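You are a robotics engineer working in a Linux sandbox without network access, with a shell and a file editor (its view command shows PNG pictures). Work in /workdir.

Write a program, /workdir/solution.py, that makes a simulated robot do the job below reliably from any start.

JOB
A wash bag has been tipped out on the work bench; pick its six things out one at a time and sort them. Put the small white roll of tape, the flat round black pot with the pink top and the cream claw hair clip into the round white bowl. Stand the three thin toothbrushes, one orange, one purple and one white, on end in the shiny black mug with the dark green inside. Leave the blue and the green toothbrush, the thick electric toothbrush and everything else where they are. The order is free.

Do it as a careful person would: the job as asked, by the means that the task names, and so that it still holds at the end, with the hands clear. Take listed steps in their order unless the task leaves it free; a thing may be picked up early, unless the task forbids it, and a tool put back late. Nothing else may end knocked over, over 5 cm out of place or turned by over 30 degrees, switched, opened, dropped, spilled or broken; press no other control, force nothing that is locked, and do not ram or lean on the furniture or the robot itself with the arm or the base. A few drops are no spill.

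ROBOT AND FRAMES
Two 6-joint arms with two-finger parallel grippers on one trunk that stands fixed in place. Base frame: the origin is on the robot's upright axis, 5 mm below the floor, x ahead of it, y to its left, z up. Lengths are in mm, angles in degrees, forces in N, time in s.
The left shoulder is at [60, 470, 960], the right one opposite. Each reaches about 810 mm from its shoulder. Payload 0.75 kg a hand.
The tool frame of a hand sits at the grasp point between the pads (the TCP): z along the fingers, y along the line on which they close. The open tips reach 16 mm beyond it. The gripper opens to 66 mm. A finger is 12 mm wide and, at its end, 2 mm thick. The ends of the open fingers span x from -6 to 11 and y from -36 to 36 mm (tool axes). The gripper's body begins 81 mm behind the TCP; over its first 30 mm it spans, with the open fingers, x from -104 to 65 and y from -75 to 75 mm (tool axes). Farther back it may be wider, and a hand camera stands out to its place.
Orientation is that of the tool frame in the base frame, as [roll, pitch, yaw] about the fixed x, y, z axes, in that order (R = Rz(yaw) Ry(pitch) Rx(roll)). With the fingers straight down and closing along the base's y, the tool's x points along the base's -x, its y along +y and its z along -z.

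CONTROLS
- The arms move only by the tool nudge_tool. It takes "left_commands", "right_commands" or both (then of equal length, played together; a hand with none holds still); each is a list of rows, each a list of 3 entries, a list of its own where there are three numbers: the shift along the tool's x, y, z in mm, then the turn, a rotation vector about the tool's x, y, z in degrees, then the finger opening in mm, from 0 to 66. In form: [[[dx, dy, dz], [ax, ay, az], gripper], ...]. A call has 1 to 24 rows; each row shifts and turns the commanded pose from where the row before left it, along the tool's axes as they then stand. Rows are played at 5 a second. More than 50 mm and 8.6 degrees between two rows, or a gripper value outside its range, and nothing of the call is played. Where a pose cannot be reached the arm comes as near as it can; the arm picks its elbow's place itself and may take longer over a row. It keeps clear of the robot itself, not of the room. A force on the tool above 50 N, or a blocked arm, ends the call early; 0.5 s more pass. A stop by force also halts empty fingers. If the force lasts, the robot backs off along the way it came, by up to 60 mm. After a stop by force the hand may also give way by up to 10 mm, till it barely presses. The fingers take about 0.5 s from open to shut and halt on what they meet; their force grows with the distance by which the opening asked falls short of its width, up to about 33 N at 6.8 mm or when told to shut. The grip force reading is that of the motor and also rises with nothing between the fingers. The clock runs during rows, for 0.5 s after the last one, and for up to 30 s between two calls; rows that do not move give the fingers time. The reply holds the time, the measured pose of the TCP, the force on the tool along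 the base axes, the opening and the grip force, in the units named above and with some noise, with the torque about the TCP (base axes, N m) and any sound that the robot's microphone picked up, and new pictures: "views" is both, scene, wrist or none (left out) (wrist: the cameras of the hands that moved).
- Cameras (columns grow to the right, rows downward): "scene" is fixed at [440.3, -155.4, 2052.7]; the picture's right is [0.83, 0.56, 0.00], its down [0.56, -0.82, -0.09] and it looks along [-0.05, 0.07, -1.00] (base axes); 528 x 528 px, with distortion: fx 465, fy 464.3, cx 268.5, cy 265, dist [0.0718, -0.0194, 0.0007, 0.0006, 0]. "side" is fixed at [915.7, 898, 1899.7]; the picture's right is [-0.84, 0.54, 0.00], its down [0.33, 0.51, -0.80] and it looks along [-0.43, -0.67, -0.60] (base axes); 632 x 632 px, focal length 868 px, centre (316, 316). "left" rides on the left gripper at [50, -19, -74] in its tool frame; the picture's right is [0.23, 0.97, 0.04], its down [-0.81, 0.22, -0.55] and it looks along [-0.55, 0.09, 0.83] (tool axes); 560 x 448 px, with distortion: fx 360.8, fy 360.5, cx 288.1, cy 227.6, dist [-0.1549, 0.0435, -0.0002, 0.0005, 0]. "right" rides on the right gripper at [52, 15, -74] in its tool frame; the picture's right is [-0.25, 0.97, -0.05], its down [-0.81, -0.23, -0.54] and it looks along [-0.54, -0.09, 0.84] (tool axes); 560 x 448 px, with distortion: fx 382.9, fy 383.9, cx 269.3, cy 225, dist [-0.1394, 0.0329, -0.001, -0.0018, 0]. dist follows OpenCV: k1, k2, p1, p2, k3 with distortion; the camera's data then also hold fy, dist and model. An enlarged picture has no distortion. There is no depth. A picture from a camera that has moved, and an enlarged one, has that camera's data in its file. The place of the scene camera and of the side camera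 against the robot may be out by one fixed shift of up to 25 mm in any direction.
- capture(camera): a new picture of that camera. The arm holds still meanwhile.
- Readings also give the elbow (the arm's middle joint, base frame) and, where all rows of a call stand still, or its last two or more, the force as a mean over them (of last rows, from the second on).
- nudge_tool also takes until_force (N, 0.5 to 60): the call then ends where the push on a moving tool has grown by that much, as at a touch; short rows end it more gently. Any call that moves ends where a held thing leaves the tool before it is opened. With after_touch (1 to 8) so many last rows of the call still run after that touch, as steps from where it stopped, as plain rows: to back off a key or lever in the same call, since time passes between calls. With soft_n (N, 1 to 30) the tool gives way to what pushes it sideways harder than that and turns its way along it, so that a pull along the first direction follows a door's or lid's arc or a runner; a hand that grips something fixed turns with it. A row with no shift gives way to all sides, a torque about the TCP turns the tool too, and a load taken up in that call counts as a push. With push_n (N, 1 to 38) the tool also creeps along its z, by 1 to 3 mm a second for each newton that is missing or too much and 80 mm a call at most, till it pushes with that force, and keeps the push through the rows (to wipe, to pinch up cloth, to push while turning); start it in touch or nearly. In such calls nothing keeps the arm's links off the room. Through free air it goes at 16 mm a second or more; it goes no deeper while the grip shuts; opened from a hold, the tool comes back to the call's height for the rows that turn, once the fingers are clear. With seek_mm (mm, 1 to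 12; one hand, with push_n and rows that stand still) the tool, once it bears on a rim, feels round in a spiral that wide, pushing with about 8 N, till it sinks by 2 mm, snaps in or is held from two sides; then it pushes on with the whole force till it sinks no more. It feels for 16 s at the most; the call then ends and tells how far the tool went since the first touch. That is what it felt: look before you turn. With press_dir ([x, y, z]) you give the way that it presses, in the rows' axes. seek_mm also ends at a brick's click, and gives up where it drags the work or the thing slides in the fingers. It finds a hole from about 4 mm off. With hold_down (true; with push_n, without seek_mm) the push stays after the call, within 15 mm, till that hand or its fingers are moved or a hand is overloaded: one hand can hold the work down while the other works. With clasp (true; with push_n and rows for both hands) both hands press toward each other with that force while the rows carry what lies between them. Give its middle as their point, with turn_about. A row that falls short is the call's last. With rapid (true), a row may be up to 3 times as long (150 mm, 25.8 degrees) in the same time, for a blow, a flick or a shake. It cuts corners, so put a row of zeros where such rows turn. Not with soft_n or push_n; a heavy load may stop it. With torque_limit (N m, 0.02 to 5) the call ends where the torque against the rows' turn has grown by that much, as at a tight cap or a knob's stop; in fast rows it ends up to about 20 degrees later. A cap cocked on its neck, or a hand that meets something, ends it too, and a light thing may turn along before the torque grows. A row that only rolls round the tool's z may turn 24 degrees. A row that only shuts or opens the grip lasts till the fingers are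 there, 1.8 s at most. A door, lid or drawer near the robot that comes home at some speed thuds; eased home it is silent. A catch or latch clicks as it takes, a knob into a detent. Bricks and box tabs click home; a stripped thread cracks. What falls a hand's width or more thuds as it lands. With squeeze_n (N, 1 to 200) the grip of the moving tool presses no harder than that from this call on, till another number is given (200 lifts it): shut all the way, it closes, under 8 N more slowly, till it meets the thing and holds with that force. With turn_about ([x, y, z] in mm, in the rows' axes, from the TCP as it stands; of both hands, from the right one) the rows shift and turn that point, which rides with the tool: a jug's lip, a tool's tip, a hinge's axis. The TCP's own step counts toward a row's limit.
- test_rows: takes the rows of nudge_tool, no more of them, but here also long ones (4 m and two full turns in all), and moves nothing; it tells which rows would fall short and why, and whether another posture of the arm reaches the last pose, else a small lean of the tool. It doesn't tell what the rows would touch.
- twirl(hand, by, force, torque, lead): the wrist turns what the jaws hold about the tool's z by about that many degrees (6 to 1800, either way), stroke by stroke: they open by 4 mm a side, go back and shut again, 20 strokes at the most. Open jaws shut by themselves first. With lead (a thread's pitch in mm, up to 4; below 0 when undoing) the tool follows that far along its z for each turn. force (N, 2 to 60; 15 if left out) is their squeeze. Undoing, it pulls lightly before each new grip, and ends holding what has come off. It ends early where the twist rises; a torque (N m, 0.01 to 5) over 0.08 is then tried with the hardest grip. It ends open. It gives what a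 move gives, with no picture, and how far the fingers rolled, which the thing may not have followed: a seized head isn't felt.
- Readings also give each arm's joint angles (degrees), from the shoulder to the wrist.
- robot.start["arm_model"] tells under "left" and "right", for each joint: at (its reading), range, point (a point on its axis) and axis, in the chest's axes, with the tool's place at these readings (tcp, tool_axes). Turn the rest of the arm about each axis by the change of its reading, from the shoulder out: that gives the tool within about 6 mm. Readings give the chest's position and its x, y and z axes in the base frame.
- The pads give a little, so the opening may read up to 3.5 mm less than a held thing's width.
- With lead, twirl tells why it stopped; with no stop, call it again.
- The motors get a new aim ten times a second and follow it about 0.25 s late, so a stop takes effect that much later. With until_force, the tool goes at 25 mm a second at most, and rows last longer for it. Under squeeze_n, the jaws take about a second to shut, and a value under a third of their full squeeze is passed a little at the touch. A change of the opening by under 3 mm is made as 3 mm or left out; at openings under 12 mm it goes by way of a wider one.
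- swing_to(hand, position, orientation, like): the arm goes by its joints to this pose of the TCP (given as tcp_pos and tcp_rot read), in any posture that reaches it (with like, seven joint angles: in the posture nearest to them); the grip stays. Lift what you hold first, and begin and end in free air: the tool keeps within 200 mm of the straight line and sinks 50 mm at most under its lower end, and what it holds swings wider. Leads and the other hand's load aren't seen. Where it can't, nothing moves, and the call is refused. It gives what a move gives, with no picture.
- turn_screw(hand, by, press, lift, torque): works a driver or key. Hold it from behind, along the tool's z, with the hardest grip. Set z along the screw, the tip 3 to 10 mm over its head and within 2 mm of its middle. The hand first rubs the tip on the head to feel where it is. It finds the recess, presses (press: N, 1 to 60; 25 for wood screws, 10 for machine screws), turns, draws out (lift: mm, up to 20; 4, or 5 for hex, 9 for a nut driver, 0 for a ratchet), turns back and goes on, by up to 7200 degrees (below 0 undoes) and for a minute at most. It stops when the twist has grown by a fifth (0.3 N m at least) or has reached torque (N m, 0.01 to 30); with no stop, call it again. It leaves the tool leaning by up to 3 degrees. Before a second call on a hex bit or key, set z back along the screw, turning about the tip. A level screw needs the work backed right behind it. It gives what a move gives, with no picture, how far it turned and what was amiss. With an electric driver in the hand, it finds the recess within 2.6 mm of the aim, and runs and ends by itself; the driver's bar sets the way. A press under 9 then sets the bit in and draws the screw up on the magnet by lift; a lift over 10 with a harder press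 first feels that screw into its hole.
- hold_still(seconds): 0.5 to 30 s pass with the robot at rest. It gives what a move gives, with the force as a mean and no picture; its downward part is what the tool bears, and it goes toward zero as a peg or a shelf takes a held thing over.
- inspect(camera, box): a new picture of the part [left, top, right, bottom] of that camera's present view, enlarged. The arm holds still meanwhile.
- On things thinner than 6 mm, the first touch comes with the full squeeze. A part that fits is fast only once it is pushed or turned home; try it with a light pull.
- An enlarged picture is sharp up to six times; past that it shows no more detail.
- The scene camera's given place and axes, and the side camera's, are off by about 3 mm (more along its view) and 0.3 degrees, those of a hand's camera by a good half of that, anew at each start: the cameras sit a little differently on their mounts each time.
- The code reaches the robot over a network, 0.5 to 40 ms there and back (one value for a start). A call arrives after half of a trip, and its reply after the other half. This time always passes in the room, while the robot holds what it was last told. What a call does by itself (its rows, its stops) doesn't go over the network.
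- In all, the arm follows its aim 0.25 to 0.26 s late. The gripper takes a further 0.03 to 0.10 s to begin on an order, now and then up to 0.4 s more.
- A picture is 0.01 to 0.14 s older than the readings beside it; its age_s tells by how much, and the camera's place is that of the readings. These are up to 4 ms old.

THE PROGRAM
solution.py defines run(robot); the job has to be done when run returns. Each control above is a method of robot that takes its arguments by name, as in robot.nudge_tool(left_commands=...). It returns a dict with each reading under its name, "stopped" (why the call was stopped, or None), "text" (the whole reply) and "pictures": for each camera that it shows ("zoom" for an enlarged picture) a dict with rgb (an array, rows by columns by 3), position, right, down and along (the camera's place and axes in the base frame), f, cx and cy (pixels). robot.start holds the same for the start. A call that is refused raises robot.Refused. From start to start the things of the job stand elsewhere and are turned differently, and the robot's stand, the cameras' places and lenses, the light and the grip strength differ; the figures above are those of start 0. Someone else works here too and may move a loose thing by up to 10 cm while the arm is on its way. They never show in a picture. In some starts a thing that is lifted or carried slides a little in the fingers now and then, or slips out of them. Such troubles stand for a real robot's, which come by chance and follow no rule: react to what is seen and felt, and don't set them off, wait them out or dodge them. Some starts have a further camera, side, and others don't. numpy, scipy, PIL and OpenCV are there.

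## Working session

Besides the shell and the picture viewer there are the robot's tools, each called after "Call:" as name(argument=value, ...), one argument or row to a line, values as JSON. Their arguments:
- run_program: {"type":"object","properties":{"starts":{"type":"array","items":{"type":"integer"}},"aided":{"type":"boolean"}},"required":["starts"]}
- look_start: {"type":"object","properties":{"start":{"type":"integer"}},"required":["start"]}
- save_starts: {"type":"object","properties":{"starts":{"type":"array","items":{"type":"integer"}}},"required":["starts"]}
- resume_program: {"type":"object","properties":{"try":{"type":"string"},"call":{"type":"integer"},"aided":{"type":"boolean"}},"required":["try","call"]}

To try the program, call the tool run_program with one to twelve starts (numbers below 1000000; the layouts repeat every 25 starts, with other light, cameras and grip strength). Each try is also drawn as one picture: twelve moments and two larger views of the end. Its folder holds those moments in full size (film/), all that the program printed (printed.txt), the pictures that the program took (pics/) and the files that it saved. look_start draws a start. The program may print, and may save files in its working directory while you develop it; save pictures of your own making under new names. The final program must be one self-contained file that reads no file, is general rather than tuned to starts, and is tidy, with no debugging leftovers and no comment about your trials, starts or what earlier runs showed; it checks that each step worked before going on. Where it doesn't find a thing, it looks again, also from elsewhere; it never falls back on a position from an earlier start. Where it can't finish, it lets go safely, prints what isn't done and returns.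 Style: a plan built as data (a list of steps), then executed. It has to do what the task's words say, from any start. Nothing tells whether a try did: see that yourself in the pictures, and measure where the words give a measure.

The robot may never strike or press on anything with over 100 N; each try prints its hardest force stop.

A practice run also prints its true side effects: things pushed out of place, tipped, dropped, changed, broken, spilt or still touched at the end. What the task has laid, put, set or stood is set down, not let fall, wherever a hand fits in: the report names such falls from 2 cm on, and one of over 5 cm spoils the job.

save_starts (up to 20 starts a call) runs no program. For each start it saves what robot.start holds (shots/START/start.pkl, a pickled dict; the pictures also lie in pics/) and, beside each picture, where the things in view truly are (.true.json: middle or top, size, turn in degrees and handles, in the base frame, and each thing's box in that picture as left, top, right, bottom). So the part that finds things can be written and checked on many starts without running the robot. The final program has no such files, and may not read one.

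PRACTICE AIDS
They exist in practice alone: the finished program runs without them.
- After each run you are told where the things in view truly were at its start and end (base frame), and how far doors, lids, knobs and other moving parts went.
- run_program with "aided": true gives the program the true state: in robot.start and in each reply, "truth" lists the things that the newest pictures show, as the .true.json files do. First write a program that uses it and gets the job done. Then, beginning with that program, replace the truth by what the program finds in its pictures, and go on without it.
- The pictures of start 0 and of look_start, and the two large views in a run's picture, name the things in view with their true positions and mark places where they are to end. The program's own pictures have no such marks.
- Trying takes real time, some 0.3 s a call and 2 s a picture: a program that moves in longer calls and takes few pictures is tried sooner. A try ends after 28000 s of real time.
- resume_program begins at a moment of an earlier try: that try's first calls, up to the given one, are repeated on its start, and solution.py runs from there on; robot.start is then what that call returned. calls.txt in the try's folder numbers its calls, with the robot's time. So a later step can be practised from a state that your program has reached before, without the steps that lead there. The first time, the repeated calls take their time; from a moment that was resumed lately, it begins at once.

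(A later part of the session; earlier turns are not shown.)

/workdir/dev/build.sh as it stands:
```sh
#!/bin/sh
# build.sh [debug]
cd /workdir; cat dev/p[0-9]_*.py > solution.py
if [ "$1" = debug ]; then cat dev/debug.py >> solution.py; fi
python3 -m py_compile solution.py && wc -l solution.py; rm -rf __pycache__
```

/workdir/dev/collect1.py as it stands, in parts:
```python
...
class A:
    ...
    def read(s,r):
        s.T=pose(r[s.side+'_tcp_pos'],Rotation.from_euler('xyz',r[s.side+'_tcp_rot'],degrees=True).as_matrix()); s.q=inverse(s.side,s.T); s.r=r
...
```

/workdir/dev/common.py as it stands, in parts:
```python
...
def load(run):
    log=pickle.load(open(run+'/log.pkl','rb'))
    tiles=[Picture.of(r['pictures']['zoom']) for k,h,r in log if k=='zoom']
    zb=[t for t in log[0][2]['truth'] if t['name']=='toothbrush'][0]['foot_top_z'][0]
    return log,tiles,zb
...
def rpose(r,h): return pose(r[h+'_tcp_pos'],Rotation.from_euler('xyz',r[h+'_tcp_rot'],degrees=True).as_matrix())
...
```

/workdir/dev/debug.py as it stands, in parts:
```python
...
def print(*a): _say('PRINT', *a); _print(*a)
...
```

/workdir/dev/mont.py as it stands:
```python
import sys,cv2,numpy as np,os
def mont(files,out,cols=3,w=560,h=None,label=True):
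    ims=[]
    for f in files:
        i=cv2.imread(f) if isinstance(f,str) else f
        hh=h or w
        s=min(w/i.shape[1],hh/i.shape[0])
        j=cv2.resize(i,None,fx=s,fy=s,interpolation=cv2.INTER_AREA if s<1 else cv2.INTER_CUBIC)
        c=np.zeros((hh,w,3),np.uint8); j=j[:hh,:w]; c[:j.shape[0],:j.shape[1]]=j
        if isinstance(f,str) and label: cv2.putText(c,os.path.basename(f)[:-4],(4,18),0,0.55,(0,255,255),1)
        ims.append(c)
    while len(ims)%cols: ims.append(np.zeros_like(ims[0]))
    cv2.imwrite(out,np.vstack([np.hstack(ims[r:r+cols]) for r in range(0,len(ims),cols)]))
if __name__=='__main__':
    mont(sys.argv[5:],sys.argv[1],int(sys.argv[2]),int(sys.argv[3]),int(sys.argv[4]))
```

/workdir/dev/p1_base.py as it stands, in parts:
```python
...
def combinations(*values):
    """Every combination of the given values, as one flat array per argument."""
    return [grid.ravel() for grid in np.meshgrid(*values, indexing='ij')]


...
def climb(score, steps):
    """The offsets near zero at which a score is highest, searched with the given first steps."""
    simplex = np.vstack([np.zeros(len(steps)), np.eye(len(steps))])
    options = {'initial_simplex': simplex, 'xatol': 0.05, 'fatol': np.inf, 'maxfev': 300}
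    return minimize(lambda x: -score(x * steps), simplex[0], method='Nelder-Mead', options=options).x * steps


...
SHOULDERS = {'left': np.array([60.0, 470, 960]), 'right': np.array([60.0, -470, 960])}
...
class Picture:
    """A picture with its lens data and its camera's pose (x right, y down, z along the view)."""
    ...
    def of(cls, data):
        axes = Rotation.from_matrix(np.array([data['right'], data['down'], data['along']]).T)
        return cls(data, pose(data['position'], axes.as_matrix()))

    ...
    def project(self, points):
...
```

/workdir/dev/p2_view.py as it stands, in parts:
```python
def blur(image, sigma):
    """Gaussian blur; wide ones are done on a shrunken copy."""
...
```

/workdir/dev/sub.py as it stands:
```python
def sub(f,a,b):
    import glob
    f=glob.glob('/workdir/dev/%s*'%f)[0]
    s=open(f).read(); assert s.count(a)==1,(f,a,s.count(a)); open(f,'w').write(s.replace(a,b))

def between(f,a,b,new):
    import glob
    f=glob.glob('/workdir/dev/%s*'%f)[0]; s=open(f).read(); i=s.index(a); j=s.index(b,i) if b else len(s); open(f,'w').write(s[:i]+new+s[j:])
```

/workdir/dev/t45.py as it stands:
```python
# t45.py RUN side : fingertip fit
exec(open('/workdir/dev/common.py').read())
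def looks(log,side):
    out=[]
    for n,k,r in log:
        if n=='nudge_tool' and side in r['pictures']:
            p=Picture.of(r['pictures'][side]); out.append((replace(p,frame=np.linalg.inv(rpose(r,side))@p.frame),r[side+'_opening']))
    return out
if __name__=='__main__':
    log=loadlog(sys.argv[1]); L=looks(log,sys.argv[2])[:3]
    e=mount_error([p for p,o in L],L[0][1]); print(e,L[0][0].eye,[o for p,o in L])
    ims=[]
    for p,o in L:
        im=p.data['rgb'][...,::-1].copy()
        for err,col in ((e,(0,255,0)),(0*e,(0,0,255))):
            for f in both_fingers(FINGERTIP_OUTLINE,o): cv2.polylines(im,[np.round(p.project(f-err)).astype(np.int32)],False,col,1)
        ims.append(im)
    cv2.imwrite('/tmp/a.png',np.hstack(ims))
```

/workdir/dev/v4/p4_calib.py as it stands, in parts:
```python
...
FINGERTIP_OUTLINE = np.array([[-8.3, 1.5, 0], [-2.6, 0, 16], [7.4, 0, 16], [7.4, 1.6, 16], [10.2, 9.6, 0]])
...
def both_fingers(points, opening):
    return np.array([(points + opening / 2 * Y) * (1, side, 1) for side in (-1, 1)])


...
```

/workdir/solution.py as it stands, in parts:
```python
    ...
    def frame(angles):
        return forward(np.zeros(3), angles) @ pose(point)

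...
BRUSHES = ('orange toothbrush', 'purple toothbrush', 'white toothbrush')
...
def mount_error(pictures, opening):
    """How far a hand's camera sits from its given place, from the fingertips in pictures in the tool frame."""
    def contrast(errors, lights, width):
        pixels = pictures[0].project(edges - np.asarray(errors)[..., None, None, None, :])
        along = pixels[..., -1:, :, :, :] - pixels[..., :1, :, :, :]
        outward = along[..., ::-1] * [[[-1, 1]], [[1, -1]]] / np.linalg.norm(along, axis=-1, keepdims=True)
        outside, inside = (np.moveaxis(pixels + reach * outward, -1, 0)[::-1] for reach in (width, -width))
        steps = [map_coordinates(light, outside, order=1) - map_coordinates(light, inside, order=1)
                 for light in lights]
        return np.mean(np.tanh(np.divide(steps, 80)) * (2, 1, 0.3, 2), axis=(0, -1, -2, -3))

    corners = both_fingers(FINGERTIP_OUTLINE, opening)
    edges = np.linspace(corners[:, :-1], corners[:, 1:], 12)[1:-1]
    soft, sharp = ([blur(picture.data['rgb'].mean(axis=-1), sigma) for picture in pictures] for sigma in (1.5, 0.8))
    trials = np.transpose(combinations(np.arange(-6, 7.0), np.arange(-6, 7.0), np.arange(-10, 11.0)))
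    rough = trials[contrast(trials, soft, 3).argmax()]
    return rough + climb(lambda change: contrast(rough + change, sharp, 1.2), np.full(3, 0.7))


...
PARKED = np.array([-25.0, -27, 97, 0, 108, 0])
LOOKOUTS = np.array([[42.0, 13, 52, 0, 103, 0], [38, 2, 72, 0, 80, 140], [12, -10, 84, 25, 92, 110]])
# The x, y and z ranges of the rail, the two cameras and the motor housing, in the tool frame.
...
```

View /tmp/a.png

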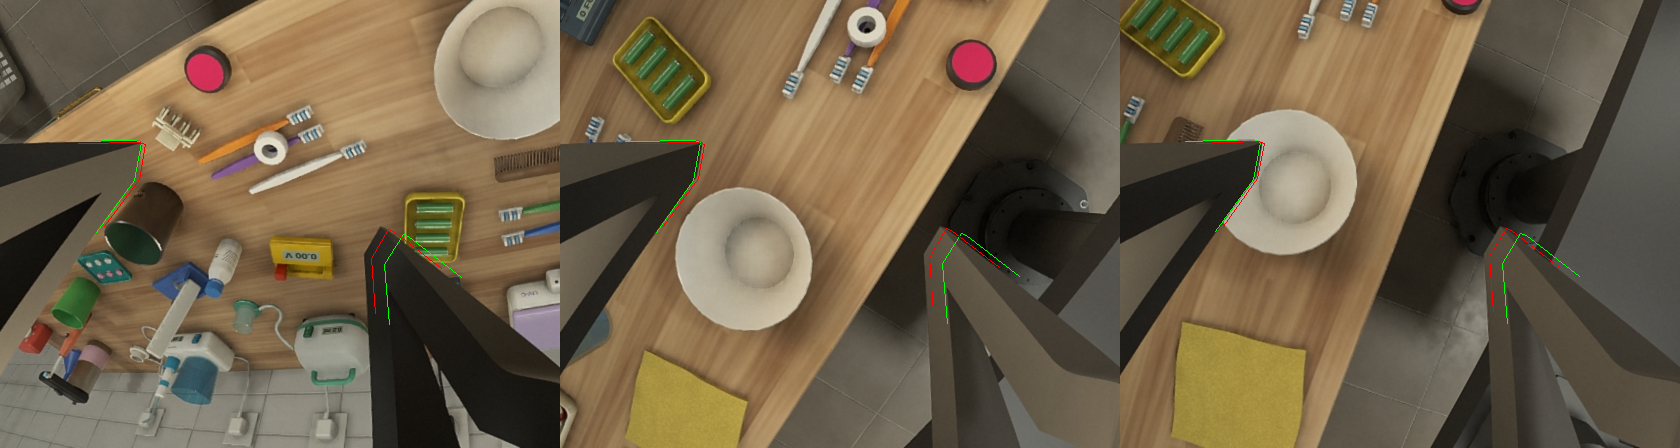

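```bash
cd /workdir && export OMP_NUM_THREADS=1; cat > dev/mkmounts.py <<'E'
exec(open('/workdir/dev/t45.py').read().split("if __name__")[0])
out={}
for d in sorted(glob.glob('/workdir/runs/0*/log.pkl'),reverse=True):
    run=d.split('/')[-2]; s=int(run.split('start')[1])
    if int(run[:3])<8 or run[:3]=='015' or (s,'left') in out: continue
    log=pickle.load(open(d,'rb'))
    for side in SHOULDERS:
        out[s,side]=[(r['pictures'][side],rpose(r,side),r[side+'_opening'],r[side+'_gripper_force']) for n,k,r in log if n in('start','nudge_tool') and side in r['pictures']]
pickle.dump(out,open('/tmp/mounts.pkl','wb')); print(len(out))
E
python3 dev/mkmounts.py; cat > dev/t46.py <<'E'
exec(open('/workdir/dev/common.py').read())
D=pickle.load(open('/tmp/mounts.pkl','rb'))
def pic(e):
    d=dict(e[0]); d['rgb']=cv2.imdecode(d['rgb'],1); p=Picture.of(d); return replace(p,frame=np.linalg.inv(e[1])@p.frame),e[2]
TR=np.transpose(combinations(np.arange(-6,7.),np.arange(-6,7.),np.arange(-10,11.)))
def per(p,o,light,errors,width):
    c=both_fingers(FINGERTIP_OUTLINE,o); edges=np.linspace(c[:,:-1],c[:,1:],12)[1:-1]
    px=p.project(edges-np.asarray(errors)[...,None,None,None,:]); al=px[...,-1:,:,:,:]-px[...,:1,:,:,:]
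    ow=al[...,::-1]*[[[-1,1]],[[1,-1]]]/np.linalg.norm(al,axis=-1,keepdims=True)
    a,b=(map_coordinates(light,np.moveaxis(px+r*ow,-1,0)[::-1],order=1) for r in (width,-width))
    return np.mean(np.tanh((a-b)/80)*(2,1,.3,2),axis=(-1,-3))
def fit(L,modes):
    soft,sharp=([blur(p.data['rgb'].mean(-1),s) for p,o in L] for s in (1.5,.8))
    S=np.array([per(p,o,l,TR,3) for (p,o),l in zip(L,soft)]); out=[]
    for f,prior in modes:
        r=TR[(f(S,axis=0).mean(-1)-prior*np.square(TR).sum(1)).argmax()]
        sc=lambda e:f(np.array([per(p,o,l,e,1.2) for (p,o),l in zip(L,sharp)]),axis=0)
        e=r+climb(lambda c:sc(r+c).mean(),np.full(3,.7)); out.append((e,sc(e).min()))
    return out
R={}
for key,E in D.items():
    ref=[pic(e) for e in E[4:] if e[3]<.6 and e[2]>50][:5]
    R[key]=(fit(ref,[(np.mean,0)])[0] if ref else None,fit([pic(e) for e in E[1:4]],[(np.mean,0),(np.max,0),(np.max,.002)]))
pickle.dump(R,open('/tmp/R.pkl','wb'))
K=[k for k in R if R[k][0]]; ref=np.array([R[k][0][0] for k in K]); print(len(K),'ref sd',ref.std(0),'max',np.abs(ref).max(0))
for i in range(3):
    d=np.array([np.linalg.norm(R[k][1][i][0]-R[k][0][0]) for k in K]); print(i,np.percentile(d,[50,90]).round(2).tolist(),[(K[j],round(d[j],1),round(R[K[j]][1][i][1],2),round(R[K[j]][0][1],2)) for j in np.argsort(-d)[:5]].__repr__().replace('np.float64',''))
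print(np.sort([R[k][1][1][1] for k in R])[:10].round(2).tolist())
E
time python3 dev/t46.py
```

```text
120
97 ref sd [1.5 1.4 2.1] max [4.7 4.2 7.5]
0 [0.32, 0.62] [((1008, 'left'), (8.7), (0.01), (0.46)), ((113, 'left'), (7.4), (0.6), (0.43)), ((21, 'right'), (7.0), (0.49), (0.0)), ((321, 'right'), (6.9), (0.42), (0.01)), ((9, 'right'), (5.9), (0.69), (0.06))]
1 [0.43, 0.89] [((113, 'left'), (7.4), (0.89), (0.43)), ((321, 'right'), (6.9), (0.87), (0.01)), ((21, 'right'), (6.7), (0.8), (0.0)), ((9, 'right'), (5.8), (0.85), (0.06)), ((3, 'right'), (1.6), (0.85), (0.69))]
2 [0.42, 0.86] [((113, 'left'), (7.4), (0.89), (0.43)), ((321, 'right'), (6.9), (0.87), (0.01)), ((21, 'right'), (6.7), (0.8), (0.0)), ((9, 'right'), (5.8), (0.85), (0.06)), ((3, 'right'), (1.6), (0.85), (0.69))]
[0.54, 0.55, 0.57, 0.58, 0.59, 0.59, 0.59, 0.59, 0.59, 0.61]
real	0m30.939s
user	0m28.983s
sys	0m1.899s
```

```bash
cd /workdir && export OMP_NUM_THREADS=1; python3 - <<'E'
exec(open('dev/sub.py').read())
sub('p4','''    """How far a hand's camera sits from its given place, from the fingertips in pictures in the tool frame."""
''','''    """How far a hand's camera sits from its given place, from the fingertips in pictures in the tool frame.

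    A finger stands out only against something bright, so each counts by the picture that shows it best.
    """
''')
sub('p4','''(2, 1, 0.3, 2), axis=(0, -1, -2, -3))''','''(2, 1, 0.3, 2), axis=(-1, -3)).max(axis=0).mean(axis=-1)''')
sub('p5','''LOOKOUTS = np.array([[42.0, 13, 52, 0, 103, 0], [38, 2, 72, 0, 80, 140], [12, -10, 84, 25, 92, 110]])''',
'''LOOKOUTS = np.array([[42.0, 13, 52, 0, 103, 0], [30, -5, 75, 0, 106, 0], [38, 2, 72, 0, 80, 140],
                     [12, -10, 84, 25, 92, 110]])''')
E
python3 dev/t45.py 025_start1008 left; sh dev/build.sh debug && cat >> solution.py <<'E'


AWKWARD = 40
_pc, _seen = pick_costs, set()
def pick_costs(arm, terrain, thing, grasps, failures):
    costs = _pc(arm, terrain, thing, grasps, failures)
    if thing.name in BRUSHES[1:] and (thing.name, arm.side) not in _seen:
        _seen.add((thing.name, arm.side))
        costs[np.abs(grasps.approaches - grasps.frames).max(axis=(1, 2)) < 1e-6] += 14
    return costs
E
```

```text
[ 1.   1.5 -2.3] [ 48.6  -7.6 -71.3] [65.9, 65.9, 65.9]
1582 solution.py
```

Call:
run_program(
  starts=[1026,1008],
  aided=true,
)

```text
start 1026: the program ran to its end; ended at 384 s after 253 calls; force stops 0; side effects: none; picture: runs/026_start1026/film.png
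truly, at the start (base frame, mm): tape roll middle [459.0, 81.0, 831.0], turned 105.0 degrees; washing bowl middle [384.0, 279.0, 845.0], turned 65.0 degrees; gel pot middle [344.0, -12.0, 825.0], turned 69.0 degrees; hair clip middle [348.0, -78.0, 835.0], turned 7.0 degrees; toothbrush middle [594.0, -14.0, 824.0], turned -2.0 degrees; tooth mug middle [504.0, -154.0, 865.0], turned 127.0 degrees; toothbrush middle [476.0, 68.0, 824.0], turned 95.0 degrees; toothbrush middle [428.0, 59.0, 824.0], turned 111.0 degrees; fifth hair clip jaw middle [347.0, -91.0, 835.0], turned to -0.0 degrees (shut 0.0, open 45.0); battery tester middle [562.0, 78.0, 831.0], turned -80.0 degrees; battery tester slider middle [585.0, 48.0, 844.0], slid to -0.0 (shut 0.0, open 13.0); saline bottle cap middle [638.0, -94.0, 908.0], turned -64.0 degrees; rechargeable battery middle [624.0, 220.0, 828.0], turned -84.0 degrees; comb middle [534.0, 392.0, 819.0], turned -77.0 degrees; saline bottle middle [638.0, -94.0, 865.0], turned -64.0 degrees; dental drawer middle [468.0, 187.0, 692.0], slid to 0.0 (shut 0.0, open 311.0)
truly, at the end (base frame, mm): tape roll middle [383.0, 275.0, 829.0], turned 45.0 degrees; washing bowl middle [384.0, 279.0, 845.0], turned 65.0 degrees; gel pot middle [382.0, 276.0, 845.0], turned 63.0 degrees; hair clip middle [373.0, 306.0, 862.0], turned 113.0 degrees; toothbrush middle [506.0, -133.0, 895.0], turned 60.0 degrees; tooth mug middle [504.0, -153.0, 865.0], turned 127.0 degrees; toothbrush middle [526.0, -151.0, 896.0], turned -28.0 degrees; toothbrush middle [498.0, -173.0, 895.0], turned -130.0 degrees; second monday morning lid middle [409.0, -604.0, 837.0], turned to -0.0 degrees (shut 0.0, open 115.0); second tuesday morning lid middle [413.0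, -630.0, 837.0], turned to -0.0 degrees (shut 0.0, open 115.0); cleaning cloth middle [377.0, 604.0, 820.0], its own corners [[469.0, 548.0, 820.0], [434.0, 691.0, 820.0], [289.0, 659.0, 820.0], [325.0, 515.0, 821.0]], 100% lying open; second wednesday morning lid middle [416.0, -656.0, 837.0], turned to -0.0 degrees (shut 0.0, open 115.0); second thursday morning lid middle [420.0, -682.0, 837.0], turned to -0.0 degrees (shut 0.0, open 115.0); second friday morning lid middle [423.0, -708.0, 837.0], turned to -0.0 degrees (shut 0.0, open 115.0); morning pill organiser middle [423.0, -681.0, 827.0], turned -82.0 degrees; second saturday morning lid middle [427.0, -734.0, 837.0], turned to -0.0 degrees (shut 0.0, open 115.0)
truly, parts that move: fifth hair clip jaw turns from 0 (shut) to 45 (open) degrees: -0 at the start, -0 to -0 on the way, -0 at the end; battery tester slider slides from 0 (shut) to 13 (open) mm: -0 at the start, -0 to -0 on the way, -0 at the end; dental drawer slides from 0 (shut) to 311 (open) mm: 0 at the start, 0 to 0 on the way, 0 at the end; second monday morning lid turns from 0 (shut) to 115 (open) degrees: -0 at the start, -0 to -0 on the way, -0 at the end; second tuesday morning lid turns from 0 (shut) to 115 (open) degrees: -0 at the start, -0 to -0 on the way, -0 at the end; second wednesday morning lid turns from 0 (shut) to 115 (open) degrees: -0 at the start, -0 to -0 on the way, -0 at the end; pill crusher lever turns from -75 (shut) to 0 (open) degrees: -75 at the start, -75 to -75 on the way, -75 at the end; second thursday morning lid turns from 0 (shut) to 115 (open) degrees: -0 at the start, -0 to -0 on the way, -0 at the end
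the fingers did not close on the clip

start 1008: the program ran to its end; ended at 426 s after 294 calls; force stops 0; side effects: none; picture: runs/026_start1008/film.png
truly, at the start (base frame, mm): tape roll middle [534.0, 38.0, 840.0], turned 96.0 degrees; washing bowl middle [484.0, 309.0, 853.0], turned 76.0 degrees; gel pot middle [421.0, 3.0, 832.0], turned -179.0 degrees; hair clip middle [478.0, -77.0, 843.0], turned -149.0 degrees; toothbrush middle [580.0, 63.0, 830.0], turned 102.0 degrees; tooth mug middle [587.0, -181.0, 871.0], turned -60.0 degrees; toothbrush middle [546.0, 19.0, 830.0], turned 101.0 degrees; toothbrush middle [518.0, 14.0, 830.0], turned 100.0 degrees; fifth hair clip jaw middle [473.0, -64.0, 842.0], turned to -0.0 degrees (shut 0.0, open 45.0)
truly, at the end (base frame, mm): tape roll middle [479.0, 288.0, 835.0], turned 96.0 degrees; washing bowl middle [483.0, 309.0, 853.0], turned 77.0 degrees; gel pot middle [471.0, 326.0, 845.0], turned 27.0 degrees; hair clip middle [511.0, 295.0, 855.0], turned -128.0 degrees; toothbrush middle [607.0, -194.0, 904.0], turned 6.0 degrees; tooth mug middle [587.0, -181.0, 871.0], turned -60.0 degrees; toothbrush middle [597.0, -156.0, 908.0], turned 60.0 degrees; toothbrush middle [607.0, -178.0, 899.0], turned 11.0 degrees; cleaning cloth middle [437.0, 563.0, 826.0], its own corners [[532.0, 510.0, 826.0], [491.0, 653.0, 826.0], [346.0, 614.0, 826.0], [388.0, 470.0, 827.0]], 100% lying open; folded glasses middle [461.0, 736.0, 843.0], turned -94.0 degrees; second monday morning lid middle [520.0, -657.0, 843.0], turned to -0.0 degrees (shut 0.0, open 115.0); second tuesday morning lid middle [525.0, -683.0, 843.0], turned to -0.0 degrees (shut 0.0, open 115.0); second wednesday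 morning lid middle [529.0, -708.0, 843.0], turned to -0.0 degrees (shut 0.0, open 115.0)
truly, parts that move: fifth hair clip jaw turns from 0 (shut) to 45 (open) degrees: -0 at the start, -0 to -0 on the way, -0 at the end; pill crusher lever turns from -75 (shut) to 0 (open) degrees: -75 at the start, -75 to -75 on the way, -75 at the end; second monday morning lid turns from 0 (shut) to 115 (open) degrees: -0 at the start, -0 to -0 on the way, -0 at the end; second tuesday morning lid turns from 0 (shut) to 115 (open) degrees: -0 at the start, -0 to -0 on the way, -0 at the end; second wednesday morning lid turns from 0 (shut) to 115 (open) degrees: -0 at the start, -0 to -0 on the way, -0 at the end; dental drawer slides from 0 (shut) to 315 (open) mm: 0 at the start, 0 to 0 on the way, 0 at the end; battery tester slider slides from 0 (shut) to 13 (open) mm: -0 at the start, -0 to -0 on the way, -0 at the end; tablet drawer slides from 0 (shut) to 315 (open) mm: 0 at the start, 0 to 0 on the way, 0 at the end
stopped in row 2 (left hand): the held thing left the tool; the commanded pose is now the measured one
```

```bash
cd /workdir && sh dev/build.sh && wc -l solution.py && awk 'length>120' solution.py | head && grep -n -i "debug\|truth\|open(\|pickle\|skew" solution.py | head -20; cat dev/build.sh; grep MOVE runs/026_*/debug.txt | head -30
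```

```text
1516 solution.py
1516 solution.py
329:    skew: float = 0.0  # degrees by which the closing fingers turn the thing
388:    """The head points along x. Holds with little play are for crowded brushes, skew ones for far-off brushes."""
394:             Hold(-75, 2, 10, 7.5, 8, skew=-22), Hold(-75, 2, 10, 7.5, 8, skew=22))
1044:    x, tip, widths, play, costs, pad, skew = (holds[hold] * thing.scale ** np.array([1, 1, 1, 0, 0, 1, 0])).T
1051:    return Grasps(pinches @ turn(Z, skew) @ frames, pinches @ frames, costs, widths, openings)
#!/bin/sh
# build.sh [debug]
cd /workdir; cat dev/p[0-9]_*.py > solution.py
if [ "$1" = debug ]; then cat dev/debug.py >> solution.py; fi
python3 -m py_compile solution.py && wc -l solution.py; rm -rf __pycache__
runs/026_start1008/debug.txt:[26 44s] MOVE tape left final cost 3.6 3.0s grasp [0.  0.  9.8] [-0.0, -0.5, -0.87] open 54 q [ -34.   56.   46.  -27.   64. -110.] [-19.  27.  92. -10.  60. -99.] goal [475. 289. 849.]
runs/026_start1008/debug.txt:[54 87s] MOVE pot left final cost 2.7 1.6s grasp [0. 0. 8.] [0.07, -0.25, -0.97] open 66 q [ -51.   46.   62.   -3.   61. -153.] [-24.  35.  78.   9.  83.  23.] goal [465. 321. 859.]
runs/026_start1008/debug.txt:[82 123s] MOVE clip right relay cost 6.1 1.7s grasp [-6.8  0.  32.2] [0.16, 0.0, -0.99] open 55 q [45. 41. 65. -2. 62. 10.] [ 47.  48.  53.   7.  70. -49.] goal [440. -20. 839.]
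runs/026_start1008/debug.txt:[107 158s] MOVE clip left final cost 2.5 1.2s grasp [ 6.8  0.  32.2] [-0.31, 0.0, -0.95] open 55 q [ -47.   51.   48.  -11.   72. -125.] [-14.  33.  77. -14.  79. -66.] goal [490. 295. 864.]
runs/026_start1008/debug.txt:[137 194s] MOVE orange toothbrush left relay cost 6.4 2.2s grasp [30.3  0.   9.6] [-0.45, -0.15, -0.88] open 22 q [-41.  45.  66. -11.  45.  53.] [-52.  56.  45.  -8.  55.  48.] goal [ 440. -100.  839.]
runs/026_start1008/debug.txt:[157 225s] MOVE orange toothbrush right final cost 0.7 1.7s grasp [19.5  0.   7.3] [-0.31, 0.0, -0.95] open 25 q [ 48.  55.  45. -10.  91. -40.] [ 37.  30.  85. -59.  31.  74.] goal [ 607. -180.  929.]
runs/026_start1008/debug.txt:[186 265s] MOVE purple toothbrush left relay cost 16.0 2.1s grasp [-70.7   0.    8.2] [-0.71, 0.0, -0.71] open 24 q [-44.  61.  43. -15.  36.  27.] [ -47.   54.   56.   46.   89. -113.] goal [475. 140. 839.]
runs/026_start1008/debug.txt:[211 303s] MOVE purple toothbrush right final cost 1.8 0.9s grasp [30.3  0.   8.1] [-0.59, 0.0, -0.81] open 22 q [ 54.  58.  44.   7.  38. 164.] [ 23.  29.  78.  38.  38. -64.] goal [ 585. -153.  931.]
runs/026_start1008/debug.txt:[240 343s] MOVE white toothbrush left relay cost 18.2 2.3s grasp [-70.6   0.    8.2] [-0.71, 0.0, -0.71] open 24 q [-39.  60.  44. -20.  37.  35.] [-47.  58.  49.  51.  71. -90.] goal [510. 100. 839.]
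runs/026_start1008/debug.txt:[264 381s] MOVE white toothbrush right final cost 4.1 0.9s grasp [29.9  0.   8. ] [-0.59, 0.0, -0.81] open 22 q [  57.   59.   44.  -21.   43. -148.] [ 33.  31.  72. -23.  46.  38.] goal [ 597. -198.  925.]
runs/026_start1026/debug.txt:[26 45s] MOVE tape left final cost 2.9 3.2s grasp [0.  0.  8.9] [-0.26, 0.0, -0.97] open 54 q [-45.  51.  50.   2.  81. -45.] [-30.  15. 113.   0.  52.  30.] goal [381. 264. 846.]
runs/026_start1026/debug.txt:[52 86s] MOVE pot left final cost 2.6 1.6s grasp [0.  0.  6.6] [0.0, 0.0, -1.0] open 61 q [ -59.   51.   51.    2.   80. -126.] [-31.  16. 110.   2.  57. -92.] goal [380. 264. 855.]
runs/026_start1026/debug.txt:[78 119s] MOVE clip left final cost 4.7 1.5s grasp [-6.3  0.  29.5] [0.31, -0.17, -0.94] open 53 q [-68.  54.  45.  18.  70.  99.] [-33.  26.  88.   0.  89. -35.] goal [365. 249. 871.]
runs/026_start1026/debug.txt:[97 148s] MOVE clip left final cost 6.2 1.4s grasp [-6.3  0.  29.5] [0.71, -0.12, -0.7] open 53 q [-72.  58.  48.  39.  42. 112.] [-40.  39.  77.  24. 107.  13.] goal [380. 285. 871.]
runs/026_start1026/debug.txt:[123 187s] MOVE orange toothbrush left final cost 2.4 2.1s grasp [18.2  0.   6.6] [-0.16, 0.0, -0.99] open 24 q [ -46.   39.   76.   -2.   60. -156.] [-50.  59.  44. -68.  30.  88.] goal [ 476. -175.  923.]
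runs/026_start1026/debug.txt:[150 228s] MOVE purple toothbrush left relay cost 13.8 1.8s grasp [-68.5   0.    7.7] [-0.45, 0.0, -0.89] open 24 q [-46.  48.  61.  -9.  47.  22.] [ -51.   50.   58.   19.   96. -144.] goal [405.  60. 836.]
runs/026_start1026/debug.txt:[172 263s] MOVE purple toothbrush right final cost 1.9 1.1s grasp [18.5  0.   7.2] [-0.31, 0.0, -0.95] open 24 q [ 53.  54.  48.  10.  63. 137.] [ 52.  34.  79. -60.  61.  97.] goal [ 521. -155.  921.]
runs/026_start1026/debug.txt:[202 302s] MOVE white toothbrush right relay cost 16.7 1.9s grasp [-68.5   0.    9.7] [0.45, -0.15, -0.88] open 24 q [  53.   58.   43.  -27.   61. -142.] [ 15.  26. 104.  34.  53.  49.] goal [ 405. -220.  836.]
runs/026_start1026/debug.txt:[226 346s] MOVE white toothbrush right final cost 2.5 0.7s grasp [29.3  0.   8. ] [-0.59, 0.0, -0.81] open 22 q [ 58.  39.  84. -35.  77. -51.] [ 49.  23.  89. -42.  42.  45.] goal [ 494. -144.  920.]
```

```bash
cd /workdir && mkdir -p dev/v45 && cp dev/p[0-9]_*.py dev/v45/ && md5sum solution.py
```

```text
4ed954f0030b1e85c8fa75886ef9ca78  solution.py
```

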